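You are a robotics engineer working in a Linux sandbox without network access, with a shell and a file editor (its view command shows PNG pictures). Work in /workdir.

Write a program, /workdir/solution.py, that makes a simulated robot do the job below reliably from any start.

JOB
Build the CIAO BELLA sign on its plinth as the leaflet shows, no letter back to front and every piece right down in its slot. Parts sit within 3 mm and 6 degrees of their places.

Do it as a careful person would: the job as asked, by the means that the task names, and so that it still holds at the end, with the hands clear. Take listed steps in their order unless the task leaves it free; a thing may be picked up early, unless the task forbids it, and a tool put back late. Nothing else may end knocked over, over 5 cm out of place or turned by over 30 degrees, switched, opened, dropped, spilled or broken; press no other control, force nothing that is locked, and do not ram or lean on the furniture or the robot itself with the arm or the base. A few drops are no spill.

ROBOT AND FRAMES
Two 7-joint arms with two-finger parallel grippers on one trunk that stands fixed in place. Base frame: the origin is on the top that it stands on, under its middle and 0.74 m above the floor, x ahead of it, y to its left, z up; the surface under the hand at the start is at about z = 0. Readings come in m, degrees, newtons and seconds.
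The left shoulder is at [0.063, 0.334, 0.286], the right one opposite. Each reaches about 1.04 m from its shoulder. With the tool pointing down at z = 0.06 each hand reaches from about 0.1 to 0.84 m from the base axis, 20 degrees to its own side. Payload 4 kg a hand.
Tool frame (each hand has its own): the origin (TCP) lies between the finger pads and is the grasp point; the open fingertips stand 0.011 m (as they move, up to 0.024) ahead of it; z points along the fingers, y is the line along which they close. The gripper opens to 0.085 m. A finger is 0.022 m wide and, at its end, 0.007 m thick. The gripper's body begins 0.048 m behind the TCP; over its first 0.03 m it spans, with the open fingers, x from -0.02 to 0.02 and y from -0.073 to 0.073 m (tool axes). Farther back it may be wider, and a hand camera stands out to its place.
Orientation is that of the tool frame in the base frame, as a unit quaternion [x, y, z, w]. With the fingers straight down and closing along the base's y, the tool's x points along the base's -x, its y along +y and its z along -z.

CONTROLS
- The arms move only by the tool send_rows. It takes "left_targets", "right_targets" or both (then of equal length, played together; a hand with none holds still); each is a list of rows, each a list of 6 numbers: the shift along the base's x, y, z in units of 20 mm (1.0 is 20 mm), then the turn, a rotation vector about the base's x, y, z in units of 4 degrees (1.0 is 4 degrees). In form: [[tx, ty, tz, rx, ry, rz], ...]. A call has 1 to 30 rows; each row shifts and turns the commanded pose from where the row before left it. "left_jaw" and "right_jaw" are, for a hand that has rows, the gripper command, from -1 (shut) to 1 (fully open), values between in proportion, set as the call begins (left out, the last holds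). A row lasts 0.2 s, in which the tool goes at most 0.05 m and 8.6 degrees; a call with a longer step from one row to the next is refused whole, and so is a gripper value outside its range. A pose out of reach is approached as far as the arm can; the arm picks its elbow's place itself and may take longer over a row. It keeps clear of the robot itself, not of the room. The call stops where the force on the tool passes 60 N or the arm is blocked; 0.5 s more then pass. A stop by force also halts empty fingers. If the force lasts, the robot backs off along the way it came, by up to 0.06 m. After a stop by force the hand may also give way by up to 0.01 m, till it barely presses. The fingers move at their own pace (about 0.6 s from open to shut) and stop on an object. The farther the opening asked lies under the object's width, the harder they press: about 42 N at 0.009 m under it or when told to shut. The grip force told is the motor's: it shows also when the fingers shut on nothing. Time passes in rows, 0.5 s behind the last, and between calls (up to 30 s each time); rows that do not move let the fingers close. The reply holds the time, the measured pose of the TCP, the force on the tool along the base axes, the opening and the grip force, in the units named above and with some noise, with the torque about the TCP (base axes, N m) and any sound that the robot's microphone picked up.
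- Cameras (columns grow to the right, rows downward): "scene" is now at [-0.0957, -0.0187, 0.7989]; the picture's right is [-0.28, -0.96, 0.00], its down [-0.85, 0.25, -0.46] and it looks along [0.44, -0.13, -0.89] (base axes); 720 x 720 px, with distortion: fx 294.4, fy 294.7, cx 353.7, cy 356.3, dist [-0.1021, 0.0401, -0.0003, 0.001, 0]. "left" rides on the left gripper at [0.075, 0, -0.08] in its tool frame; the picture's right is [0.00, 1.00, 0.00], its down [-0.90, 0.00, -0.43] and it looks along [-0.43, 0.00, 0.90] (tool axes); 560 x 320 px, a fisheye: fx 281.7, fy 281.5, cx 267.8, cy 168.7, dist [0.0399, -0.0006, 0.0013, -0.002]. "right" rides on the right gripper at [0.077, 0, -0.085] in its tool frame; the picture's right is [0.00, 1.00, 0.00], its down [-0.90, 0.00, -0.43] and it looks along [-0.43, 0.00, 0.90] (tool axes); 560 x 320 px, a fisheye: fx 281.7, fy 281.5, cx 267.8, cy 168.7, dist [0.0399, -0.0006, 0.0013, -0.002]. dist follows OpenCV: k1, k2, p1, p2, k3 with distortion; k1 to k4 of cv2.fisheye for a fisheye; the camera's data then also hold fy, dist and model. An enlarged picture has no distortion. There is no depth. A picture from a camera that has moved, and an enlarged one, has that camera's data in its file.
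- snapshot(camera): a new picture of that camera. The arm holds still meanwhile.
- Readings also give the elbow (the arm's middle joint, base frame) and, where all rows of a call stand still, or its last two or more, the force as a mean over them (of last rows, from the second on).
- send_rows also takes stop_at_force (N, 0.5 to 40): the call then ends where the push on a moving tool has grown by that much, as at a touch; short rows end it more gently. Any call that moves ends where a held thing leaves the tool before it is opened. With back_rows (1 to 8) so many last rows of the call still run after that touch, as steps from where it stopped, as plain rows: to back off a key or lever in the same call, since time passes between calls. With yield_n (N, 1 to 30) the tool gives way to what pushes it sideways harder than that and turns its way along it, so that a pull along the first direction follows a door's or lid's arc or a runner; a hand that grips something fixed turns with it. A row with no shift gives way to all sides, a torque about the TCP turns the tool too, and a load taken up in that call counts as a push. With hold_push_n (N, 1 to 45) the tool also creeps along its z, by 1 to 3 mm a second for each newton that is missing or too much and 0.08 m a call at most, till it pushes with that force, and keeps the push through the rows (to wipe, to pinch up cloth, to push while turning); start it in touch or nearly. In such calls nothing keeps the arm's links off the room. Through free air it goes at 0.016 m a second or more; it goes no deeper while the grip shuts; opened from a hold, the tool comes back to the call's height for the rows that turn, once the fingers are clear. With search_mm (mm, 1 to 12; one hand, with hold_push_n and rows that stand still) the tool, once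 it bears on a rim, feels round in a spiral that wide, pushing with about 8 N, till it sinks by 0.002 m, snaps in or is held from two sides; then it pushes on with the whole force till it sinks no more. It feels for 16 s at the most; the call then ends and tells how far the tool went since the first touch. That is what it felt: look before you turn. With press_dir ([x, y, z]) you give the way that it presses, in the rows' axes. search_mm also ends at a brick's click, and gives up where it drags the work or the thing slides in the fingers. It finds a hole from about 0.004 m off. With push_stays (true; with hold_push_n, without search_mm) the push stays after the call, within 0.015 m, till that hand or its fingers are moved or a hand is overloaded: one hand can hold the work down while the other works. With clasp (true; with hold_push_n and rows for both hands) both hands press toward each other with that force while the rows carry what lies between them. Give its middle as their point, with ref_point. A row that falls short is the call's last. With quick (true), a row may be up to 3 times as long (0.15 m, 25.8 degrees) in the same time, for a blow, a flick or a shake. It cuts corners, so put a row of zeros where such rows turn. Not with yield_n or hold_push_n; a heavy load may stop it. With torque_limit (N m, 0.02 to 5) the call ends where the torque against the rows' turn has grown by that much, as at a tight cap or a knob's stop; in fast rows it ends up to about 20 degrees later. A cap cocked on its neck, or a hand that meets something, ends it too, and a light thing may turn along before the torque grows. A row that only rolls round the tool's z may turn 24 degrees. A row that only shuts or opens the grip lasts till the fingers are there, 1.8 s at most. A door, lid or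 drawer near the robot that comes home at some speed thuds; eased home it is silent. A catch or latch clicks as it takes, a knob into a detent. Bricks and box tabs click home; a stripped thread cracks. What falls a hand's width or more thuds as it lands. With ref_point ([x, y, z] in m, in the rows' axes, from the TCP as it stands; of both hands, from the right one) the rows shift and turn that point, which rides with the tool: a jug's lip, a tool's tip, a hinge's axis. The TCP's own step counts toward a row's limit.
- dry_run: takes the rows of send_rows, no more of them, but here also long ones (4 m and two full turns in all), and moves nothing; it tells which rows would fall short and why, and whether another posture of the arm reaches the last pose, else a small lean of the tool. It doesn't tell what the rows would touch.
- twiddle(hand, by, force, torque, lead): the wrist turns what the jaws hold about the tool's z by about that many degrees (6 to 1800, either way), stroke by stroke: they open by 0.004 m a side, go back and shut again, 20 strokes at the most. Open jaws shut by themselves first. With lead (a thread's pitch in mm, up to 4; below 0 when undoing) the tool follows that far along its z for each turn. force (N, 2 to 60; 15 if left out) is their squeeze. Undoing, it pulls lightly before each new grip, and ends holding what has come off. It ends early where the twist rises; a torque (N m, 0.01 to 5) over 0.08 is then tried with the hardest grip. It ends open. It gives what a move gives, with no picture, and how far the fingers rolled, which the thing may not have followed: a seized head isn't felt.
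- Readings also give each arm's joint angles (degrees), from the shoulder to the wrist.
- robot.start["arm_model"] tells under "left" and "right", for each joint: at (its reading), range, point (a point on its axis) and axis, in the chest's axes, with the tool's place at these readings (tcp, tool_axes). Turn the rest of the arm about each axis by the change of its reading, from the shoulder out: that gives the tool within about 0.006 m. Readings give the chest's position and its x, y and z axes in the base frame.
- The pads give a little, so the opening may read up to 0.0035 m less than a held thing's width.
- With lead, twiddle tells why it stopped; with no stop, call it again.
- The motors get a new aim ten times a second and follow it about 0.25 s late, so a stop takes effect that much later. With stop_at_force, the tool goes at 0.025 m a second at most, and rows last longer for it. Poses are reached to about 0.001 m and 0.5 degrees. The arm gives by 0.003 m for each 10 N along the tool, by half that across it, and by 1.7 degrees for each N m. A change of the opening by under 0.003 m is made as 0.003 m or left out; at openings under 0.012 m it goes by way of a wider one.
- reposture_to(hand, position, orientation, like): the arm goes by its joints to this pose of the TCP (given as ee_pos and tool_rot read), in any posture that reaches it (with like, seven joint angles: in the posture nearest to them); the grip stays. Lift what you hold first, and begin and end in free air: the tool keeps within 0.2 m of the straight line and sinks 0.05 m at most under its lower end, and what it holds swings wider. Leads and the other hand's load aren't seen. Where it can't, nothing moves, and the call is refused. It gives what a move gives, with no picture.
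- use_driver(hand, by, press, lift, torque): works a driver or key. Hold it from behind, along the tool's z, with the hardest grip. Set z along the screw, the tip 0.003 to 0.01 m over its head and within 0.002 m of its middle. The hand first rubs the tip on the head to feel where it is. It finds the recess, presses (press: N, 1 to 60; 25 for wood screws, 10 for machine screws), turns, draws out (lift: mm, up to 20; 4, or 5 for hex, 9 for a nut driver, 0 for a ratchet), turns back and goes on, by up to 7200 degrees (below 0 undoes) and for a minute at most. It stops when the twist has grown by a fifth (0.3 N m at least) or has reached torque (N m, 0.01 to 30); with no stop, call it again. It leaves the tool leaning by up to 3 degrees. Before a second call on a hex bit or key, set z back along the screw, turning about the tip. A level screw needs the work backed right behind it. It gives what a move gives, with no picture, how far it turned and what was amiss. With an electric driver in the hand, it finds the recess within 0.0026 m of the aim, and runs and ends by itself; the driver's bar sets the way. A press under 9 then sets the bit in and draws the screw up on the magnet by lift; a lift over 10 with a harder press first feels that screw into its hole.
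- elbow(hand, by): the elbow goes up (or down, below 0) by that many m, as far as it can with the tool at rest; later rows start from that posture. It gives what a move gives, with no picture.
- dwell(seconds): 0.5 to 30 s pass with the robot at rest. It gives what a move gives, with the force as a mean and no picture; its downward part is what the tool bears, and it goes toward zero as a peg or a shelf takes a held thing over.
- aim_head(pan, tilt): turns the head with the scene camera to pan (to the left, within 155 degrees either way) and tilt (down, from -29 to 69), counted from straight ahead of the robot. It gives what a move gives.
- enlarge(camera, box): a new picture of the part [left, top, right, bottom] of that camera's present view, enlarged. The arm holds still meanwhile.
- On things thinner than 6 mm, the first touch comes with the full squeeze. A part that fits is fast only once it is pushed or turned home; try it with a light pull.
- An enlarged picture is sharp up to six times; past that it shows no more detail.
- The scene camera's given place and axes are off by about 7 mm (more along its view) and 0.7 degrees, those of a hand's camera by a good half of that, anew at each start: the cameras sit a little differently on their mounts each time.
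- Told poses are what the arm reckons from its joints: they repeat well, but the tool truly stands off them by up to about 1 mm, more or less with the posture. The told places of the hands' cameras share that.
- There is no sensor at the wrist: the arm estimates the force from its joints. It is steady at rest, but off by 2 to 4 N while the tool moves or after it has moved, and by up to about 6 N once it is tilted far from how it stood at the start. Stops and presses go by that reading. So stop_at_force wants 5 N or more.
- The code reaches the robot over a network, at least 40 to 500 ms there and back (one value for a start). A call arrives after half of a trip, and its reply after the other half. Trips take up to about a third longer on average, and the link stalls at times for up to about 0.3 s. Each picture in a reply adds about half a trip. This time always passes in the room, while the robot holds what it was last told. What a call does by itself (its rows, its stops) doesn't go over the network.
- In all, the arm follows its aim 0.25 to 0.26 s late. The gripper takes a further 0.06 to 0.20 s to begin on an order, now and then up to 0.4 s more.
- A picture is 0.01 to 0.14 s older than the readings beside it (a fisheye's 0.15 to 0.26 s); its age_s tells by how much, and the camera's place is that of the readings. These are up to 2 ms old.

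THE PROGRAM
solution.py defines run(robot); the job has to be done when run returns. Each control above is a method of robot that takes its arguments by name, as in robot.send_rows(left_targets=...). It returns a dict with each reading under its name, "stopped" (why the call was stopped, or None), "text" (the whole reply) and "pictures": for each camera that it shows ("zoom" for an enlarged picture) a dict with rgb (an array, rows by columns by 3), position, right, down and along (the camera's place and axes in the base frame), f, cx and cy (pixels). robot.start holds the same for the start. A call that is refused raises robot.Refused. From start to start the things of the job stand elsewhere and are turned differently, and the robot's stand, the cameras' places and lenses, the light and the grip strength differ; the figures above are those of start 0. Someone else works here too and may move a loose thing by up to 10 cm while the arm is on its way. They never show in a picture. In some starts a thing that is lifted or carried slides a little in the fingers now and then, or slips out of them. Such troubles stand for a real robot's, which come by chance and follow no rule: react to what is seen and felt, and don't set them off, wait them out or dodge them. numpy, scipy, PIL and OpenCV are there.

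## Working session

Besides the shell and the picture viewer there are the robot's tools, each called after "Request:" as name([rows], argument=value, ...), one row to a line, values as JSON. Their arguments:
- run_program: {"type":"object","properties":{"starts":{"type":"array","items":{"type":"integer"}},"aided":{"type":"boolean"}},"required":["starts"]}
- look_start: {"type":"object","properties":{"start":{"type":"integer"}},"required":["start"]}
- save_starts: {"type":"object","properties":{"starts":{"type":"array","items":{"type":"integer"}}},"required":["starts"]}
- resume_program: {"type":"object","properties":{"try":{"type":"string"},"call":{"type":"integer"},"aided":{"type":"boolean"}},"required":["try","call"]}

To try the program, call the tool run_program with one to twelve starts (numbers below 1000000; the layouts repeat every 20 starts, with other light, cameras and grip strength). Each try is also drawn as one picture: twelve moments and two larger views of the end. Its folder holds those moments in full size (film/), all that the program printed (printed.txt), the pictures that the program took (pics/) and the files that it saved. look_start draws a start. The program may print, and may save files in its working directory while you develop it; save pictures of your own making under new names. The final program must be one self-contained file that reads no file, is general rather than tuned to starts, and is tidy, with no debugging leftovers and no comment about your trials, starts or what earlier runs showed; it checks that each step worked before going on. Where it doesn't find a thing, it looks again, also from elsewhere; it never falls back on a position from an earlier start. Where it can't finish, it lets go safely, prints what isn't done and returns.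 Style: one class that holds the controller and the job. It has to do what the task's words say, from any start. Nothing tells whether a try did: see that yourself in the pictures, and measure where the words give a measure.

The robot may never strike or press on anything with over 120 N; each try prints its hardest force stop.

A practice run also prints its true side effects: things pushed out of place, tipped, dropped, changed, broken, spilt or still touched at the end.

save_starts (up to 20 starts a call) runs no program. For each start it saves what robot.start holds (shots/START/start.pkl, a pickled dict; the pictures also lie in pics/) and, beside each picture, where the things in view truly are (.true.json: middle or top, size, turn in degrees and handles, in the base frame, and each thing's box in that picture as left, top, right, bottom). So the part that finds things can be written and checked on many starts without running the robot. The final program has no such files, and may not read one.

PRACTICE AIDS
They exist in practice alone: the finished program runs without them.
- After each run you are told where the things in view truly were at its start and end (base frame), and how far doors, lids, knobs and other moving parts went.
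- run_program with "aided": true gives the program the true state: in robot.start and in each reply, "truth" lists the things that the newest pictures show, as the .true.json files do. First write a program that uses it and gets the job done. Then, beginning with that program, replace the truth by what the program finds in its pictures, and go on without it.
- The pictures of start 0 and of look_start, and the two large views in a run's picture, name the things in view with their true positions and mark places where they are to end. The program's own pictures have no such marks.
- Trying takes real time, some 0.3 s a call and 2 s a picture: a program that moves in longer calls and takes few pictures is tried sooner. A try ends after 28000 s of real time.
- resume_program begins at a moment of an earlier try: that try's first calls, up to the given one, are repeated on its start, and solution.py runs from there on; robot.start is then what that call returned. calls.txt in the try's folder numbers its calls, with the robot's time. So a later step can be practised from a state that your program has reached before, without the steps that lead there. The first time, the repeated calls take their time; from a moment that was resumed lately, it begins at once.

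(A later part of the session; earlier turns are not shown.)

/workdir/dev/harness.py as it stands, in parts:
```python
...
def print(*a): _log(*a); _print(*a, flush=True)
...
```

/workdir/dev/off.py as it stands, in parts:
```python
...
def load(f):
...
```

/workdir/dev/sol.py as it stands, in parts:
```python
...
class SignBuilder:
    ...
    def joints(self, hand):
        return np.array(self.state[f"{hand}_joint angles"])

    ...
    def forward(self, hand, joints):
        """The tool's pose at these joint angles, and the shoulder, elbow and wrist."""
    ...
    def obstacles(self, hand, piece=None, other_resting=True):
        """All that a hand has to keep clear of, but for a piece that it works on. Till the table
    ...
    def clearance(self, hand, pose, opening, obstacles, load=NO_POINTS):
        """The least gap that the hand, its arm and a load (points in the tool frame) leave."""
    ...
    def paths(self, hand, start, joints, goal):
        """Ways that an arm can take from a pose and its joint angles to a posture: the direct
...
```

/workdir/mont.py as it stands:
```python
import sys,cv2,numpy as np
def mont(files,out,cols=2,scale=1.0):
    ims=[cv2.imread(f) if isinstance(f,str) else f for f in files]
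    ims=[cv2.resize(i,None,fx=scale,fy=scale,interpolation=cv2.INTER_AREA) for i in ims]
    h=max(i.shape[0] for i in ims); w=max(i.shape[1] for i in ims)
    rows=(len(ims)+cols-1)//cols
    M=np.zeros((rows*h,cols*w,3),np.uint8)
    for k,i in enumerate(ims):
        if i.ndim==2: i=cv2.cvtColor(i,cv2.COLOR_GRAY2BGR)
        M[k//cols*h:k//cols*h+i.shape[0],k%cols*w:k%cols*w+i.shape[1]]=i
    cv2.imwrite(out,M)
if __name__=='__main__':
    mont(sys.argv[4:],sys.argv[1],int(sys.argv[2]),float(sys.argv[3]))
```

```bash
cd /workdir && cat src/c_vision.py; cat dev/off.py dev/x_drop.py
```

```text
    # Pictures.

    def look(self, camera, points=None):
        """An undistorted picture that just takes in some points, or all that a camera sees."""
        lens = self.lens[camera]
        size = np.array(lens["rgb"].shape[1::-1])
        middle = half = size / 2
        if points is not None:
            pixels = self.raw_pixels(camera, points)
            half = np.minimum(max(np.ptp(pixels, axis=0).max(), size[0] / 6), size) / 2
            middle = np.clip((pixels.min(axis=0) + pixels.max(axis=0)) / 2, half, size - half)
        corners = [int(value) for value in (*middle - half, *middle + half)]
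        picture = self.robot.enlarge(camera=camera, box=corners)["pictures"]["zoom"]
        if camera == "scene":
            lens = lens | {key: picture[key] for key in ("position", "right", "down", "along")}
            self.lens[camera] = lens
        rgb = cv2.GaussianBlur(picture["rgb"].astype(np.float32), (0, 0), 0.8)
        return SimpleNamespace(
            camera=camera, told=told_pose(picture), error=estimate(IDENTITY, error(0.5, 0.1)),
            f=picture["f"], centre=np.array([picture["cx"], picture["cy"]]), rgb=rgb,
            grey=grown((rgb.min(axis=2) > 0.7 * rgb.max(axis=2) - 6).astype(np.uint8), 1),
            solids=self.robot_solids(camera))

    def raw_pixels(self, camera, points):
        """About where a camera's own, distorted picture shows some points."""
        lens = self.lens[camera]
        told = self.tool(camera) @ self.camera_mount[camera] if camera in HANDS else told_pose(lens)
        local = moved(inv(told @ self.camera_error[camera].pose), points)
        angle = np.arctan2(norm(local[:, :2], axis=1, keepdims=True), local[:, 2:]).clip(0, 1.1)
        off_axis = angle if lens["model"] == "fisheye" else np.tan(angle)
        off_axis *= 1 + lens["dist"][0] * off_axis ** 2 + lens["dist"][1] * off_axis ** 4
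        return unit(local[:, :2]) * off_axis * lens["f"] + (lens["cx"], lens["cy"])

    def robot_solids(self, camera):
        """What of the robot may stand in a camera's way."""
        solids = self.trunk_solids()
        for hand in HANDS:
            gripper = hand_solids(self.opening(hand))[:-5 if hand == camera else None]
            solids += self.arm_solids(hand, self.joints(hand)) + placed(self.tool(hand), gripper)
        margin = 0.5 * MM if camera in HANDS else 2.5 * MM
        return [(pose, half, radius + margin) for pose, half, radius in solids]

    def eye(self, view):
        """The pose of the camera that took a picture, as far as it is known."""
        return view.told @ self.camera_error[view.camera].pose @ view.error.pose

    def project(self, view, points):
        return to_pixels(view, moved(inv(self.eye(view)), points))

    def in_frame(self, view, points):
        pixels = self.project(view, points)
        return np.all((pixels > 3) & (pixels < len(view.rgb) - 4), axis=1)

    def at_height(self, view, pixels, height):
        """The points at a height that pixels show."""
        eye = self.eye(view)
        rays = to_rays(view, pixels) @ eye[:3, :3].T
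        return eye[:3, 3] + rays * (height - eye[2, 3]) / np.minimum(rays[..., 2:], -1e-3)

    def in_sight(self, view, points, pieces=()):
        """Which points are in a picture, behind neither the robot, the plinth, the leaflet nor
        one of the given pieces. The robot has no colour, so it is not where the picture has."""
        seen, eye = self.in_frame(view, points), self.eye(view)[:3, 3]
        columns, rows = self.project(view, points).clip(0, len(view.rgb) - 1).round().astype(int).T
        grey = seen & (view.grey[rows, columns] > 0)
        seen[grey] = ~hidden(view.solids, points[grey], eye)
        things = [(pose, half, -0.001) for pose, half, _ in self.thing_solids(pieces)]
        return seen & ~hidden(things, points, eye) if things else seen

    # Fitting poses to the edges in pictures.

    def visible_edges(self, view, thing, every):
        """The edge points of a thing that a picture should show, and which are on its outline."""
        edges = subset(thing.model.edges, np.s_[::every])
        sight = unit(moved(inv(thing.pose), self.eye(view)[:3, 3]) - edges.point)
        first, second = (dot(normal, sight) > 0 for normal in (edges.first, edges.second))
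        keep = (first != second) | (first & edges.crease)
        keep &= np.abs(dot(edges.along, sight)) < 0.96
        if thing.model.relief is not None:
            march = edges.point[:, None] + sight[:, None] * np.arange(1.5, 70, 1.5)[:, None] * MM
            keep &= ~inside(thing.model.relief, march).any(axis=1)
        keep[keep] = self.in_sight(view, moved(thing.pose, edges.point[keep]), self.others(thing))
        return subset(SimpleNamespace(**vars(edges), outline=first != second), keep)

    def match_edges(self, view, thing, reach, every=1):
        """Seeks every so many edge points of a thing across their edge, within a reach (m). A
        point that is found gets the plane through the camera and the edge as seen."""
        edges = self.visible_edges(view, thing, every)
        if len(edges.point) == 0:
            return SimpleNamespace(point=NO_POINTS, plane=NO_POINTS, found=edges.outline, pixel=0)
        to_camera = inv(self.eye(view)) @ thing.pose
        pixels, ahead, away = (to_pixels(view, moved(to_camera, edges.point + 1e-4 * step))
                               for step in (0, edges.along, edges.away))
        along = unit(ahead - pixels)
        across = along[:, ::-1] * (1, -1)
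        across *= np.where(dot(across, away - pixels) < 0, -1, 1)[:, None]
        pixel = np.median(moved(to_camera, edges.point)[:, 2]) / view.f
        stride = max(0.5, reach / pixel / 24)
        margin = int(np.ceil(2 / stride)) + 1
        count = int(max(reach / pixel, 2) / stride) + margin
        track = pixels[:, None] + across[:, None] * np.arange(-count, count + 1)[:, None] * stride
        profiles = sum(sampled(view.rgb, track + side * along[:, None]) for side in (-1.5, 0, 1.5))
        offset, found = edge_offsets(profiles / 3, margin, thing.colour, edges.outline)
        seen = pixels + across * offset[:, None] * stride
        plane = unit(np.cross(to_rays(view, seen), to_rays(view, seen + along)))
        return SimpleNamespace(point=edges.point, plane=plane, found=found, pixel=pixel)

    def all_matches(self, view, thing, reach):
        """The matched edges of a thing. The pieces in the plinth's slots count as part of it."""
        yield self.match_edges(view, thing, reach)
        if thing is self.plinth:
            for piece in self.seated():
                match = self.match_edges(view, piece, reach, every=5)
                match.point = moved(slot_pose(*piece.slot), match.point)
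                yield match

    def edge_equations(self, view, thing, match, free, tolerance):
        """How far matched edge points are off, and how that changes with the free estimates.
        Points that are off by much more than the tolerance count for little."""
        to_camera = inv(self.eye(view)) @ thing.pose
        own, plane = match.point[match.found], match.plane[match.found]
        seen, normal = moved(to_camera, own), plane @ to_camera[:3, :3]
        miss, noise = dot(seen, plane), np.hypot(0.7 * match.pixel, 0.4 * MM)
        weight = 1 / noise / (1 + (miss / max(tolerance, 0.7 * noise)) ** 2)
        by_thing = np.hstack([normal, np.cross(own, normal)])
        by_camera = -np.hstack([plane, np.cross(seen, plane)])
        slopes = [by_thing * (item is thing)
                  + by_camera * (item is view.error or item is self.camera_error[view.camera])
                  for item in free]
        return np.hstack(slopes) * weight[:, None], miss * weight

    def fit(self, views, things, free, reaches):
        """Corrects the free estimates till the things lie on their edges in the pictures.
        The reaches (mm) say how far the edges are sought, round after round."""
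        for reach in np.array(reaches) * MM:
            self.carry_along()
            sightings = [(view, thing, match) for view, thing in product(views, things)
                         for match in self.all_matches(view, thing, reach)]
            for tolerance in reach * np.array([0.8, 0.4, 0.25]):
                strays = [item.weight @ to_twist(inv(item.prior) @ item.pose) for item in free]
                equations = [(block_diag(*(item.weight for item in free)), np.concatenate(strays))]
                equations += [self.edge_equations(*seen, free, tolerance) for seen in sightings]
                slopes, misses = map(np.concatenate, zip(*equations))
                steps = np.linalg.solve(slopes.T @ slopes, -slopes.T @ misses)
                for item, step in zip(free, steps.reshape(-1, 6)):
                    item.pose = item.pose @ from_twist(step)
        self.carry_along()

    def agreement(self, view, thing):
        """The share of a thing's visible edge points that lie on an edge in a picture."""
        close = []
        for match in self.all_matches(view, thing, 1.2 * MM):
            miss = dot(moved(inv(self.eye(view)) @ thing.pose, match.point), match.plane)
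            close.extend(match.found & (np.abs(miss) < 0.5 * MM + 0.5 * match.pixel))
        return sum(close) / max(len(close), 25)

    # Finding the table, the plinth, the leaflet and the holders.

    def from_above(self, view, image, xs, ys, height):
        """An image laid out over the points of a level grid, with NaN where they are hidden."""
        grid = np.stack(np.broadcast_arrays(xs[:, None], ys, height), axis=-1)
        coarse = grid[1::3, 1::3]
        seen = self.in_sight(view, coarse.reshape(-1, 3)).reshape(coarse.shape[:2])
        seen = cv2.resize(seen.astype(np.uint8), grid.shape[1::-1], interpolation=cv2.INTER_NEAREST)
        return np.where(seen, sampled(image, self.project(view, grid), np.nan), np.nan)

    def best_place(self, view, pairs, low, high, headings, cell, taken=()):
        """The pose on the table, between two corners, at which the first point of each pair looks
        whiter than the second, and the share of pairs for which it does."""
        pad = int(norm(pairs[..., :2], axis=-1).max() / cell) + 2
        counts = (np.subtract(high, low) / cell).astype(int) + 1
        xs, ys = (start + np.arange(-pad, count + pad) * cell for start, count in zip(low, counts))
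        whiteness = np.log(view.rgb.min(axis=2) + 10)
        heights = pairs[..., 2].round(4)
        layers = {z: self.from_above(view, whiteness, xs, ys, z + 0.0005)
                  for z in np.unique(heights)}
        places = np.stack(np.broadcast_arrays(xs[pad:-pad, None], ys[pad:-pad], 0), axis=-1)
        vacant = np.all([norm(places - pose[:3, 3], axis=2) > 0.125 for pose in taken], axis=0)
        results = []
        for angle in headings:
            score = np.zeros(counts, np.float32)
            cells = np.rint(moved(turn("z", angle), pairs)[..., :2] / cell).astype(int) + pad
            for pair, levels in zip(cells, heights):
                white, dark = (layers[z][i:i + counts[0], j:j + counts[1]]
                               for (i, j), z in zip(pair, levels))
                score += cv2.patchNaNs(white - dark, 0).clip(-0.2, 0.4)
            score = cv2.GaussianBlur(score, (0, 0), 0.8) * vacant / 0.4 / len(pairs)
            best = np.unravel_index(np.argmax(score), counts)
            results.append((shift(*places[best]) @ turn("z", angle), score[best]))
        return max(results, key=lambda result: result[1])

    def anywhere(self, view, pairs, headings, cell, taken=()):
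        low, high = (0.05, self.table.right + 0.05), (self.table.far - 0.1, self.table.left - 0.05)
        return self.best_place(view, pairs, low, high, headings, cell, taken)

    def find_table(self, view):
        """Finds how far the wooden top reaches ahead and to either side."""
        xs, ys = np.arange(0.1, 1.1, 0.01), np.arange(-1.2, 1.2, 0.01)
        wood = self.from_above(view, colour_share(view.rgb, "wood"), xs, ys, 0.001)

        def first_bare(rows, places):
            bare = np.nansum(rows, axis=1) < 0.15 * np.sum(np.isfinite(rows), axis=1)
            runs = np.flatnonzero(np.convolve(bare, np.ones(4), "valid") == 4)
            return places[runs[0] if len(runs) else -1]

        left, right = (first_bare(wood[5:50].T[side], ys[side])
                       for side in (np.s_[120:], np.s_[120::-1]))
        far = first_bare(wood[:, (ys > right) & (ys < left)], xs)
        require(far > 0.4 and left - right > 0.6, "the table is not in sight")
        self.table = SimpleNamespace(far=far, left=left, right=right)

    def find_plinth(self, view):
        """Seeks the plinth all over the table. Returns a close picture of it."""
        before, self.plinth = self.plinth, None
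        plinth = SimpleNamespace(model=plinth_model(), colour="white")
        pose, score = self.anywhere(view, plinth.model.pairs, np.arange(-136, -43, 2), 0.003)
        self.plinth = plinth if score > 0.3 else before
        require(self.plinth is plinth, "the plinth is not in sight")
        expect(plinth, estimate(pose, error((10, 10, 1), (0.2, 0.2, 3))))
        self.fit([view], [plinth], [plinth], (10, 6, 4))
        close = self.plinth_view()
        self.fit([close], [plinth], [plinth], (6, 4, 3, 2))
        return close

    def plinth_view(self):
        corners = 1.15 * skin(self.plinth.model.solids, 1)
        return self.look("scene", moved(self.plinth.pose, corners))

    def shows_plinth(self, view):
        """Whether the plinth is about where a picture shows it, which is then shifted to suit."""
        expect(view.error, estimate(IDENTITY, error(2, 0.1)))
        self.fit([view], [self.plinth], [view.error], (4, 3, 2))
        return self.agreement(view, self.plinth) > FAIR_AGREEMENT

    def seat(self, slot):
        return self.plinth.pose @ slot_pose(*slot)

    def seated(self):
        return [piece for piece in self.pieces if piece.slot]

    def carry_along(self):
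        """Keeps the pieces that are in their slots with the plinth."""
        for piece in self.seated():
            piece.pose = self.seat(piece.slot)

    def find_leaflet(self, view):
        self.leaflet = None
        pose, score = self.anywhere(view, leaflet_pairs(), np.arange(-130, -49, 2), 0.004)
        self.leaflet = pose if score > 0.15 else None

    def find_holders(self, view):
        self.holders = []
        for _ in range(2):
            pose, score = self.anywhere(view, holder_pairs(), range(0, 180, 4), 0.004, self.holders)
            if score > 0.15:
                self.holders.append(pose)

    def support(self, point):
        """The height of the surface under a point."""
        solids = self.holder_solids() + placed(self.plinth.pose, self.plinth.model.solids)
        return max([0] + [pose[2, 3] + half[2] for pose, half, _ in solids
                          if np.all(np.abs(moved(inv(pose), point)[:2]) < half[:2])])

    # Recognising a piece.

    def window(self, view, spot, colour, pixel, ignore=None):
        """The part of a picture round a spot, at a given size of pixel (m): where it plainly shows
        whether a piece of a colour is there, and where it shows one. Known pieces are left out."""
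        size, eye = int(0.18 / pixel), self.eye(view)
        local = moved(inv(eye), spot)
        part = SimpleNamespace(f=local[2] / pixel, centre=size / 2 - local[:2] / pixel, size=size,
                               into=inv(eye))
        rays = to_rays(part, np.stack(np.meshgrid(*[np.arange(size)] * 2), axis=-1))
        rgb = sampled(view.rgb, to_pixels(view, rays))
        coarse = raised(moved(eye, rays[2::4, 2::4] * local[2]), eye[:3, 3], spot[2])
        seen = self.in_sight(view, coarse.reshape(-1, 3)).reshape(coarse.shape[:2]).astype(np.uint8)
        blocked = 1 - cv2.resize(seen, (size, size), interpolation=cv2.INTER_NEAREST)
        for other in set(PIECE_COLOURS) - {colour}:
            blocked |= grown((colour_share(rgb, other) > 0.5).astype(np.uint8), 1)
        for piece in self.others(ignore):
            if norm(piece.pose[:3, 3] - spot) < 0.25:
                blocked |= grown(silhouette(piece.model, part.into @ piece.pose, part, size), 1)
        part.colour = colour_share(rgb, colour) * (1 - blocked)
        otherwise = ramp(rgb.max(axis=2), *DARK) - colour_share(rgb, colour, gloss=1.35)
        part.open = (part.colour + otherwise * (1 - blocked)).astype(np.float32)
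        return part

    def misfit(self, view, piece):
        """The pixels that speak against a piece being where it is thought to be, as a share of
        those that it should cover, and how much of it is in sight."""
        part = self.window(view, middle_of(piece), piece.colour, 0.7 * MM, piece)
        shape = silhouette(piece.model, part.into @ piece.pose, part, part.size)
        hull = cv2.fillConvexPoly(np.zeros_like(shape), cv2.convexHull(cv2.findNonZero(shape)), 1)
        lacking = np.sum((1 - grown(1 - shape, 1)) * (part.open - part.colour))
        spilt = np.sum((grown(hull, 5) - grown(shape, 1)) * part.colour)
        shown = np.sum(shape * part.open)
        return (lacking + spilt) / (shown + 1), shown / shape.sum()

    def judge(self, views, piece):
        """Notes how much some pictures speak against a piece, and how much of it they show."""
        misfits, shown = np.transpose([self.misfit(view, piece) for view in views])
        doubts = misfits + [0.5 * (1 - self.agreement(view, piece)) for view in views]
        piece.doubt, piece.shown = np.average(doubts, weights=shown + 1e-6), shown.max()

    def refit(self, views, piece, guesses, benefit=0.03):
        """Fits a piece from one guess after another till it clearly suits some pictures, and
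        keeps the best fit. The first guess has some benefit of the doubt."""
        results = []
        for guess in guesses:
            expect(piece, guess)
            self.fit(views, [piece], [piece], (6, 4, 3, 2, 1.2))
            self.judge(views, piece)
            results.append((piece.doubt + benefit * bool(results), SimpleNamespace(**vars(piece))))
            if piece.doubt < CLEAR_DOUBT:
                break
        expect(piece, min(results, key=lambda result: result[0])[1])

    def matches(self, view, spot, kind, stances):
        """Slides silhouettes over the picture round a spot. Yields a score and a pose for each
        stance, which gives a piece's turn and height."""
        colour, shape = kind.split()
        model, border = self.models[shape], 24
        part, pixel = self.window(view, spot, colour, 1.5 * MM), self.project(view, spot)
        for stance in stances:
            middle = moved(stance, model.middle)
            pose = shift(*self.at_height(view, pixel, middle[2]) - middle) @ stance
            drawn = silhouette(model, part.into @ pose, part, part.size)
            drawn = drawn[border:-border, border:-border].astype(np.float32)
            score = (cv2.matchTemplate(part.colour, 2.5 * drawn - grown(drawn, 3) / 2, cv2.TM_CCORR)
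                     - cv2.matchTemplate(part.open, drawn, cv2.TM_CCORR))
            _, best, _, place = cv2.minMaxLoc(score)
            there = pixel + (np.array(place) - border) * view.f / part.f
            yield best, shift(*self.at_height(view, there, middle[2]) - middle) @ stance

    def stances(self, model, spot, attitude):
        """The turns and heights at which a piece may be found at a spot."""
        ground, round_trip = self.support(spot), 180 if model.symmetric else 360
        if attitude == "upright":
            return [shift(z=max(TAB, ground)) @ turn("z", angle)
                    for angle in range(0, round_trip, 15)]
        if attitude == "flat":
            angles = product(range(0, 360, 15), range(90, round_trip, 180), [0])
        else:
            angles = product(range(0, round_trip, 20), range(-70, 71, 20), range(0, 360, 20))
        return [rested(model, turn("z", a) @ turn("x", b) @ turn("y", c), ground)
                for a, b, c in angles]

    def recognise(self, view, spot, kinds, attitude):
        """The pieces in an attitude that a patch of colour might be, fitted to a picture."""
        starts, spread, handicap = ATTITUDES[attitude]
        candidates = []
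        for kind in kinds:
            colour, shape = kind.split()
            model, taken = self.models[shape], []
            matches = self.matches(view, spot, kind, self.stances(model, spot, attitude))
            for score, pose in sorted(matches, key=lambda match: -match[0]):
                if len(taken) < starts and all(turned(model, pose, other) > 35 for other in taken):
                    taken.append(pose)
                    candidates.append((score, pose, SimpleNamespace(
                        kind=kind, colour=colour, model=model, slot=None, sure=False)))
        candidates.sort(key=lambda candidate: -candidate[0])
        for score, pose, piece in candidates[:starts + 4]:
            if score > 0.55 * candidates[0][0]:
                self.refit([view], piece, [on_ground(piece.model, pose, error(*spread))])
                piece.doubt += handicap
                yield piece
import sys,pickle,json,time
sys.path[:0]=['/workdir','/workdir/dev']
from sol import *
from mont import mont
np.set_printoptions(precision=3,suppress=True,linewidth=160)
class Fake:
    class Refused(Exception): pass
    def __init__(s,start): s.start=start
    def dry_run(s,**k): return {'text':'every row is in reach'}
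def builder(n): return SignBuilder(Fake(pickle.load(open(f'/workdir/shots/{n%20}/start.pkl','rb'))))
def truth(n):
    T={}
    for c in ['scene','left','right']:
        for t in json.load(open(f'/workdir/shots/{n%20}/pics/000_{c}.true.json'))['things']: T[(t['name'],tuple(t['centre']))]=t
    return list(T.values())
def kind_of(t):
    w=t['name'].split()
    return 'yellow lemon' if 'lemon' in w else f'{w[0]} {w[1].upper()}' if w[-1]=='letter' else None
def true_pieces(b,T):
    out=[]
    for t in T:
        k=kind_of(t)
        if k:
            pose=shift(*t['centre'][:2],t['foot_top_z'][0]+TAB)@turn('z',t['yaw'])
            if t['centre'][2]<.012: pose=shift(*t['centre'][:2],.009)@turn('z',t['yaw'])@turn('x',-90)@shift(z=-.0205)
            out.append(SimpleNamespace(**vars(estimate(pose,error((3,3,1),(.3,.3,3)))),kind=k,colour=k.split()[0],model=b.models[k.split()[1]],slot=None,sure=True))
    return out
def as_view(p,camera=None):
    return SimpleNamespace(camera=camera or p['cam'],told=told_pose(p),error=estimate(np.eye(4),error(.4,.06)),f=p['f'],centre=np.array([p['cx'],p['cy']]),solids=[box(np.eye(4),(5,5,5),(6,6,6))],rgb=cv2.GaussianBlur(p['rgb'].astype(np.float32),(0,0),.8),grey=np.ones(p['rgb'].shape[:2]))
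def load_png(f,camera):
    p=json.load(open(f[:-4]+'.json')); p['rgb']=cv2.imread(f)[...,::-1]; return as_view(p,camera)
def overlay(b,view,things,text='',zoom=1):
    im=np.ascontiguousarray(view.rgb[...,::-1]).clip(0,255).astype(np.uint8)
    im=cv2.resize(im,None,fx=zoom,fy=zoom,interpolation=cv2.INTER_CUBIC)
    for th in things:
        m=b.match_edges(view,th,1.2*MM)
        if not len(m.point): continue
        miss=np.sum(moved(inv(b.eye(view))@th.pose,m.point)*m.plane,axis=1)
        for u,f,e in zip(b.project(view,moved(th.pose,m.point)),m.found,miss):
            cv2.circle(im,tuple(int(v) for v in np.rint(((u+.5)*zoom-.5)*8)),10,(0,0,255) if not f else (0,255,0) if abs(e)<.3*MM+.3*m.pixel else (0,255,255),-1,cv2.LINE_AA,3)
    for i,t in enumerate(text.split('\n')): cv2.putText(im,t,(5,20+20*i),0,.6,(255,255,255),2)
    return im
def true_world(n):
    b=builder(n); T=truth(n)
    pl=[t for t in T if 'plinth' in t['name']][0]
    b.plinth=SimpleNamespace(**vars(estimate(shift(*pl['centre'][:2])@turn('z',pl['yaw']),error((10,10,1),(.3,.3,3)))),model=plinth_model(),colour='white')
    lf=[t for t in T if 'leaflet' in t['name']][0]
    b.leaflet=shift(*lf['centre'][:2])@turn('z',lf['yaw'])@shift(y=-.0965)
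    x,y=pl['centre'][:2]
    b.table=SimpleNamespace(far=x+.457,left=y+.63,right=y-.63)
    b.pieces=true_pieces(b,T)
    b.holders=[shift(*t['centre'][:2])@turn('z',t['yaw']) for t in T if 'holder' in t['name']]
    return b

def load(f):
    import os,re
    n=int(re.search(r'start(\d+)',f).group(1)); b=builder(n)
    class U(pickle.Unpickler):
        def persistent_load(s,pid):
            if pid[0]=='model': return b.models[pid[1]]
            rgb=cv2.imread(os.path.dirname(f)+'/'+pid[1]+'.png')[...,::-1].astype(np.float32)
            return rgb if pid[0]=='rgb' else grown((rgb.min(axis=2) > 0.7 * rgb.max(axis=2) - 6).astype(np.uint8), 1)
    d,more=U(open(f,'rb')).load(); vars(b).update(d)
    if b.plinth: b.plinth.model=plinth_model()
    return b,SimpleNamespace(**more)


# ---- experiment: open the fingers by force at a random moment of some carries
_S.limit = 2300
_R = _rnd.Random(int(_os.path.basename(_os.getcwd()).split('start')[-1]) * 7 + 1)
_D = SimpleNamespace(due=None, seen=set(), count=0)
@_wrap('move_piece')
def _(b, go, kind, slot):
    _D.due = None
    if slot not in _D.seen and _D.count < 5 and _R.random() < .5: _D.due = _R.choice([1, 1, 1, 1, 1, 2, 2, 0]); _D.count += 1
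    _D.seen.add(slot)
    return go()
_follow = SignBuilder.follow
def _dropping(b, hand, path, opening=None, **o):
    if b.held and _D.due is not None and not o:
        _D.due -= 1
        if _D.due < 0:
            _D.due = None; k = _R.randint(min(4, len(path)) if len(path) == 7 else 1, len(path))
            _follow(b, hand, path[:k]); _log('DROP', b.held.kind, _p(b.held.pose))
            b.robot.send_rows(**{hand + '_targets': [[0] * 6] * 3, hand + '_jaw': 2 * (b.opening(hand) + .005) / .085 - 1})
            return _follow(b, hand, (path[k:] + [path[-1]] * 3)[:3], 0)
    return _follow(b, hand, path, opening, **o)
SignBuilder.follow = _dropping
@_wrap('survey')
def _(b, go):
    r = go()
    if len(b.lost_at) and _S.truth and getattr(_D, 'last', None) is not b.lost_at:
        _D.last = b.lost_at
        b.robot.enlarge(camera='scene', box=[0, 0, 720, 720])
        _log('TRUTH', *['%s %s %s' % (t['name'], t['centre'], t.get('yaw')) for t in _S.truth if ('letter' in t['name'] and 'holder' not in t['name'] or 'lemon' in t['name']) and not any(norm(np.subtract(t['centre'][:2], middle_of(p)[:2])) < .012 for p in b.pieces)])
    return r
```

```bash
cd /workdir && grep -v "survey\|reposture.*True" runs/015_start7/log.txt | cut -c1-220 | head -120
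```

```text
[11 21s] table namespace(far=np.float64(0.7199999999999996), left=np.float64(0.6200000000000017), right=np.float64(-0.6799999999999995)) plinth (260.2 -52.9 -4.1 h-89.7 l0.1)
[41 118s] calibrated (257.1 -60.0 -0.2 h-89.9 l0.1) left [ 2.7  0.1  1.1 -0.8 -3.4  2.5] right [ 1.2 -2.3  1.9 -0.   7.5 -0.6] scene [ 7.   2.9 -5.3  2.3  0.   3.1]
[41 118s]     s 1.00 l 1.00 l 1.00 l 1.00 r 1.00 r 1.00 r 1.00 s 1.00
[44 118s]   + scene pink A (305.1 -486.3 18.3 h92.7 l0.3) d0.05 s1.00 
[45 118s]   + scene pink L (297.0 -349.2 19.1 h-88.3 l0.3) d0.09 s1.00 
[46 118s]   + scene pink L (266.5 315.4 19.9 h90.1 l0.4) d0.09 s1.00 
[47 118s]   + scene pink B (225.1 -420.7 20.6 h-86.8 l0.2) d0.05 s1.00 
[48 118s]   + scene pink E (191.1 248.6 19.7 h89.9 l0.1) d0.09 s1.00 
[48 118s]   + scene blue C (265.7 247.3 20.3 h89.1 l0.2) d0.11 s0.98 
[49 118s]   + scene blue I (222.7 -353.9 18.2 h92.9 l0.2) d0.07 s0.99 
[50 118s]   + scene blue A (192.0 384.4 21.5 h89.1 l0.0) d0.12 s0.74 
[50 118s]   + scene blue O (191.3 316.4 20.9 h89.3 l0.1) d0.08 s0.97 
[51 118s]   + scene yellow lemon (408.0 -94.2 17.3 h4.3 l0.1) d0.15 s0.91 
[52 118s]   + scene yellow lemon (390.8 311.3 16.5 h70.4 l0.0) d0.08 s0.93 
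[54 118s] travel failed left [77. 66.  0. 28. -2. 74. 10.] [-43.  -1.  22.  99.   0.  82. 100.] (191.2 612.6 353.6 h-34.8 l179.9)
[54 118s] APPROACH False pink B (225.1 -420.7 20.6 h-86.8 l0.2) d0.05 s1.00 left lean 12 w16 cost 4.3 ('low', 0) [-43.  -1.  22.  99.   0.  82. 100.]
[54 118s] Setback: no hand can get at the pink B.
[56 118s] travel failed left [77. 66.  0. 28. -2. 74. 10.] [-43.  -1.  22.  99.   0.  82. 100.] (191.2 612.6 353.6 h-34.8 l179.9)
[56 118s] APPROACH False pink B (225.1 -420.7 20.6 h-86.8 l0.2) d0.05 s1.00 left lean 12 w16 cost 4.3 ('low', 0) [-43.  -1.  22.  99.   0.  82. 100.]
[56 118s] Setback: no hand can get at the pink B.
[58 118s] travel failed left [77. 66.  0. 28. -2. 74. 10.] [-43.  -1.  22.  99.   0.  82. 100.] (191.2 612.6 353.6 h-34.8 l179.9)
[58 118s] APPROACH False pink B (225.1 -420.7 20.6 h-86.8 l0.2) d0.05 s1.00 left lean 12 w16 cost 4.3 ('low', 0) [-43.  -1.  22.  99.   0.  82. 100.]
[58 118s] Setback: no hand can get at the pink B.
[60 118s] travel failed left [77. 66.  0. 28. -2. 74. 10.] [-43.  -1.  22.  99.   0.  82. 100.] (191.2 612.6 353.6 h-34.8 l179.9)
[60 118s] APPROACH False pink B (225.1 -420.7 20.6 h-86.8 l0.2) d0.05 s1.00 left lean 12 w16 cost 4.3 ('low', 0) [-43.  -1.  22.  99.   0.  82. 100.]
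[60 118s] Setback: no hand can get at the pink B.
[62 118s] travel failed left [77. 66.  0. 28. -2. 74. 10.] [-43.  -1.  22.  99.   0.  82. 100.] (191.2 612.6 353.6 h-34.8 l179.9)
[62 118s] APPROACH False pink B (225.1 -420.7 20.6 h-86.8 l0.2) d0.05 s1.00 left lean 12 w16 cost 4.3 ('low', 0) [-43.  -1.  22.  99.   0.  82. 100.]
[62 118s] Setback: no hand can get at the pink B.
[64 118s] travel failed left [77. 66.  0. 28. -2. 74. 10.] [-43.  -1.  22.  99.   0.  82. 100.] (191.2 612.6 353.6 h-34.8 l179.9)
[64 118s] APPROACH False pink B (225.1 -420.7 20.6 h-86.8 l0.2) d0.05 s1.00 left lean 12 w16 cost 4.3 ('low', 0) [-43.  -1.  22.  99.   0.  82. 100.]
[64 118s] Setback: no hand can get at the pink B.
[66 118s] travel failed left [77. 66.  0. 28. -2. 74. 10.] [-43.  -1.  22.  99.   0.  82. 100.] (191.2 612.6 353.6 h-34.8 l179.9)
[66 118s] APPROACH False pink B (225.1 -420.7 20.6 h-86.8 l0.2) d0.05 s1.00 left lean 12 w16 cost 4.3 ('low', 0) [-43.  -1.  22.  99.   0.  82. 100.]
[66 118s] Setback: no hand can get at the pink B.
[71 254s] APPROACH True pink E (191.1 248.6 19.7 h89.9 l0.1) d0.09 s1.00 right lean 22 w16 cost 4.9 ('low', 1) [  73.   34.   -1.   98.  -12.   27. -154.]
[72 254s]   loose pink E (189.8 246.6 21.9 h89.2 l0.1) d0.07 s0.69 moved [-2.   1.3  2.3]
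[75 260s]   loose pink E (189.6 248.0 21.8 h88.9 l0.0) d0.03 s0.57 moved [ 1.5  0.2 -0.2]
[77 264s]   follow  off [ 0.1 -0.4 -0.1] F [-0.8, 1.3, -0.7] w 0.016 40.4 1.7s
[80 272s] DROP pink E (223.2 15.4 121.6 h-100.5 l4.5)
[82 274s]   forget pink E (223.7 -1.8 121.9 h-90.3 l0.2) d0.03 s0.57
[82 274s] Setback: the pink E slipped out of the fingers.
[90 286s] TRUTH pink e letter [0.234, 0.079, 0.049] 103.0
[91 286s]   rec upright scene 91 [0.225 0.088 0.06 ] pink L h84 l0 d0.64 | pink L h-79 l0 d0.65 | pink B h-80 l0 d0.72
[91 286s]   rec flat scene 91 [0.225 0.088 0.06 ] pink E h16 l91 d0.50 | pink L h16 l90 d0.56 | pink L h106 l90 d0.57
[91 286s]   rec leaning scene 91 [0.225 0.088 0.06 ] pink E h87 l96 d0.17 | pink E h87 l96 d0.17 | pink E h94 l83 d0.49
[91 286s]   + scene pink E? (242.2 56.8 41.5 h86.5 l96.1) d0.17 s0.98 
[93 286s]   + left
[94 286s] inspect [0.235 0.088 0.038]
[97 360s]   forget pink E? (242.2 56.8 41.5 h86.5 l96.1) d0.17 s0.98
[99 360s]   rec upright left 99 [0.224 0.064 0.06 ] pink L h107 l0 d0.70 | pink L h-76 l0 d0.75 | pink L h63 l0 d0.77
[99 360s]   rec flat left 99 [0.224 0.064 0.06 ] pink E h16 l91 d0.43 | pink L h16 l91 d0.48 | pink B h16 l91 d0.56
[99 360s]   rec leaning left 99 [0.224 0.064 0.06 ] pink E h91 l96 d0.09 | pink E h84 l96 d0.12 | pink E h11 l96 d0.40
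[99 360s]   + left pink E (240.7 56.5 49.7 h91.3 l96.2) d0.09 s0.96 
[99 360s] plans 0 cpu 1 pink E (240.7 56.5 49.7 h91.3 l96.2) d0.09 s0.96
[99 360s] Setback: no hand can get at the pink E.
[106 404s] plans 0 cpu 2 pink E (240.7 56.5 49.7 h91.3 l96.2) d0.09 s0.96
[106 404s] Setback: no hand can get at the pink E.
[108 404s] plans 0 cpu 2 pink E (240.7 56.5 49.7 h91.3 l96.2) d0.09 s0.96
[108 404s] Setback: no hand can get at the pink E.
[110 404s] plans 0 cpu 3 pink E (240.7 56.5 49.7 h91.3 l96.2) d0.09 s0.96
[110 404s] Setback: no hand can get at the pink E.
[112 404s] plans 0 cpu 2 pink E (240.7 56.5 49.7 h91.3 l96.2) d0.09 s0.96
[112 404s] Setback: no hand can get at the pink E.
[114 404s] plans 0 cpu 3 pink E (240.7 56.5 49.7 h91.3 l96.2) d0.09 s0.96
[114 404s] Setback: no hand can get at the pink E.
[116 404s] plans 3 cpu 4 pink L (266.5 315.4 19.9 h90.1 l0.4) d0.09 s1.00
[120 490s] APPROACH True pink L (266.5 315.4 19.9 h90.1 l0.4) d0.09 s1.00 right lean 0 w16 cost 2.0 ('low', 2) [72. 58. -1. 44.  1. 78. 18.]
[121 490s]   loose pink L (266.6 313.5 22.0 h89.9 l0.0) d0.03 s0.81 moved [-1.8 -0.1  2.1]
[124 496s]   loose pink L (266.7 313.7 22.0 h89.4 l0.0) d0.06 s0.69 moved [ 0.1 -0.1  0. ]
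[126 499s]   follow  off [-0.1  0.   0. ] F [2.2, 1.4, -0.7] w 0.016 41.2 1.7s
[132 511s]   held d0.06 slid [ 1.5 -1.1  0.1] [-0.1 -0.1 -0.1] in slot (0.7 0.4 96.0 h0.0 l0.3) plinth moved [ 1.1 -1.3  0.3] agree [1.   0.99]
[133 515s] DROP pink L (222.5 -60.6 122.1 h-90.0 l0.1)
[135 518s]   forget pink L (222.6 -61.5 72.1 h-90.0 l0.2) d0.06 s0.73
[135 518s] Setback: the pink L slipped out of the fingers.
[143 531s] TRUTH pink l letter [0.223, -0.127, 0.039] 87.0
[144 531s]   rec upright scene 144 [ 0.221 -0.125  0.06 ] pink L h-88 l0 d0.73 | pink L h78 l0 d0.78
[144 531s]   rec flat scene 144 [ 0.221 -0.125  0.06 ] pink L h-18 l90 d0.72 | pink L h156 l90 d0.75 | pink L h-148 l90 d0.84
[144 531s]   rec leaning scene 144 [ 0.221 -0.125  0.06 ] pink L h-93 l40 d0.34 | pink L h-105 l151 d0.40 | pink L h107 l102 d0.44
[144 531s]   + scene pink L? (205.1 -127.4 88.7 h-93.3 l40.0) d0.34 s0.99 
[146 531s]   forget pink E (240.7 56.5 49.7 h91.3 l96.2) d0.09 s0.96
[146 531s]   forget pink L? (205.1 -127.4 88.7 h-93.3 l40.0) d0.34 s0.99
[147 531s]   rec upright right 147 [ 0.218 -0.139  0.06 ] pink A h92 l0 d0.57 | pink L h79 l0 d0.57 | pink B h89 l0 d0.58
[147 531s]   rec flat right 147 [ 0.218 -0.139  0.06 ] pink L h-3 l90 d0.88 | pink L h-174 l90 d0.91 | pink L h147 l90 d0.96
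[147 531s]   rec leaning right 147 [ 0.218 -0.139  0.06 ] pink L h62 l104 d0.20 | pink L h83 l9 d0.23 | pink L h74 l144 d0.29
[147 531s]   + right pink L? (219.7 -130.1 62.9 h61.5 l104.0) d0.20 s0.97 
[148 531s]   rec upright right 148 [0.227 0.079 0.06 ] pink L h44 l0 d0.76 | pink A h94 l0 d0.78 | pink B h94 l0 d0.78
[148 531s]   rec flat right 148 [0.227 0.079 0.06 ] pink L h3 l90 d0.58 | pink A h-15 l90 d0.62 | pink A h-166 l90 d0.62
[148 531s]   rec leaning right 148 [0.227 0.079 0.06 ] pink E h-84 l119 d0.45 | pink E h85 l58 d0.47 | pink L h123 l96 d0.49
[148 531s]   + right pink E? (215.7 42.8 75.6 h-83.8 l118.7) d0.45 s0.98 
[148 531s] inspect [ 0.217 -0.161  0.055]
[152 646s]   forget pink L? (219.7 -130.1 62.9 h61.5 l104.0) d0.20 s0.97
[154 646s]   rec upright right 154 [ 0.217 -0.124  0.06 ] pink L h-85 l0 d0.78 | pink L h73 l0 d0.81
[154 646s]   rec flat right 154 [ 0.217 -0.124  0.06 ] pink L h154 l90 d0.51 | pink L h-22 l90 d0.58 | pink E h154 l90 d0.70
[154 646s]   rec leaning right 154 [ 0.217 -0.124  0.06 ] pink L h89 l119 d0.29 | pink L h88 l119 d0.29 | pink E h68 l31 d0.36
[154 646s]   + right pink L (224.6 -107.6 48.8 h88.7 l119.3) d0.29 s0.98 
[154 646s] plans 0 cpu 2 pink L (224.6 -107.6 48.8 h88.7 l119.3) d0.29 s0.98
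[158 684s] APPROACH True pink L (297.0 -349.2 19.1 h-88.3 l0.3) d0.09 s1.00 right lean 0 w16 cost 2.2 ('low', 2) [ -2.   8.  -0. 137.   1.  35.  93.]
[159 684s]   loose pink L (295.7 -348.9 21.9 h-86.6 l0.2) d0.09 s1.00 moved [-0.4 -1.3  2.8]
[162 689s]   loose pink L (295.5 -349.9 21.8 h-87.0 l0.2) d0.09 s1.00 moved [ 1.  -0.3 -0.1]
[164 693s]   follow  off [ 0.1  0.  -0. ] F [1.3, -0.5, 1.2] w 0.016 40.7 1.5s
[170 701s]   held d0.08 slid [0.  0.3 0.2] [ 0.1 -1.  -0.2] in slot (-0.7 -1.3 95.8 h-0.4 l0.9) plinth moved [ 0.5  1.3 -0.1] agree [0.99 0.98]
[173 705s]   held d0.06 slid [ 1.1 -0.3 -0. ] [-0.2 -0.6  0.1] in slot (0.8 -0.2 46.5 h0.0 l1.0) plinth moved [ 0.2 -0.   0. ] agree [0.98 0.97]
[175 711s]   follow 6 STOP off [ 0.5 -0.2  2. ] F [-1.0, -1.8, 1.1] w 0.016 41.0 2.3s
[176 712s]   follow 10 [0, 0, -1]  off [ 0.1  0.2 -0.5] F [-2.1, -1.8, 9.4] w 0.016 40.9 1.3s
[178 712s]   held d0.10 slid [-0.5  0.4 -0.3] [ 0.2 -0.4  0. ] in slot (-0.3 0.9 -0.4 h0.0 l0.4) plinth moved [-0.3  0.  -0.4] agree [1.   0.97]
[185 728s]   check L0.17
[185 728s] plans 0 cpu 2 pink L (224.6 -107.6 48.8 h88.7 l119.3) d0.29 s0.98
[185 728s] Setback: no hand can get at the pink L.
[187 728s]   check L0.17
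[187 728s] plans 0 cpu 1 pink L (224.6 -107.6 48.8 h88.7 l119.3) d0.29 s0.98
[187 728s] Setback: no hand can get at the pink L.
[189 728s]   check L0.17
[189 728s] plans 0 cpu 2 pink L (224.6 -107.6 48.8 h88.7 l119.3) d0.29 s0.98
[189 728s] Setback: no hand can get at the pink L.
[191 728s]   check L0.17
[191 728s] plans 0 cpu 3 pink L (224.6 -107.6 48.8 h88.7 l119.3) d0.29 s0.98
[191 728s] Setback: no hand can get at the pink L.
[193 728s]   check L0.17
[193 728s] plans 0 cpu 2 pink L (224.6 -107.6 48.8 h88.7 l119.3) d0.29 s0.98
```

```bash
cd /workdir && ls runs/015_start7/dbg | grep travel | head -3; cat > dev/t17.py <<'E'
from off import *
import glob
f=sorted(glob.glob('/workdir/runs/015_start7/dbg/*travel*'))[0]
b,x=load(f)
hand=x.hand; goal=x.goal
print(b.joints('left'),b.joints('right'),goal)
obs=b.obstacles(hand,None,other_resting=False)
end=b.forward(hand,goal)[0]
print('end',end, b.clearance(hand,end,0.085,obs), b.clearance(hand,end,0.029,obs))
n=0
for path in b.paths(hand,b.aim[hand],b.joints(hand),goal):
    c=[b.clearance(hand,p,0.085,obs) for p in path]
    i=int(np.argmin(c)); print(len(path),'min',round(min(c),4),'at',path[i][:3,3],'maxz',max(p[2,3] for p in path)); n+=1
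print(n)
E
cd dev && python t17.py
```

```text
026_travel.pkl
029_travel.pkl
032_travel.pkl
[-43.3  -0.7  21.8  98.6   0.4  82.   99.8] [-53.8  -0.4  11.5  98.4   0.   82.   56.6] [76.716 65.509  0.    28.214 -2.03  74.309 10.493]
end [[ 0.053 -0.998  0.014  0.224]
 [-0.976 -0.055 -0.21  -0.413]
 [ 0.21  -0.003 -0.978  0.137]
 [ 0.     0.     0.     1.   ]] 0.03 0.027554351916556374
26 min -0.0059 at [ 0.221 -0.311  0.159] maxz 0.34927507482400455
37 min -0.0296 at [ 0.589 -0.077  0.239] maxz 0.3539672847247109
28 min -0.0075 at [ 0.221 -0.311  0.197] maxz 0.35012800000000005
39 min -0.0093 at [ 0.573 -0.114  0.264] maxz 0.3575084140436265
4
```

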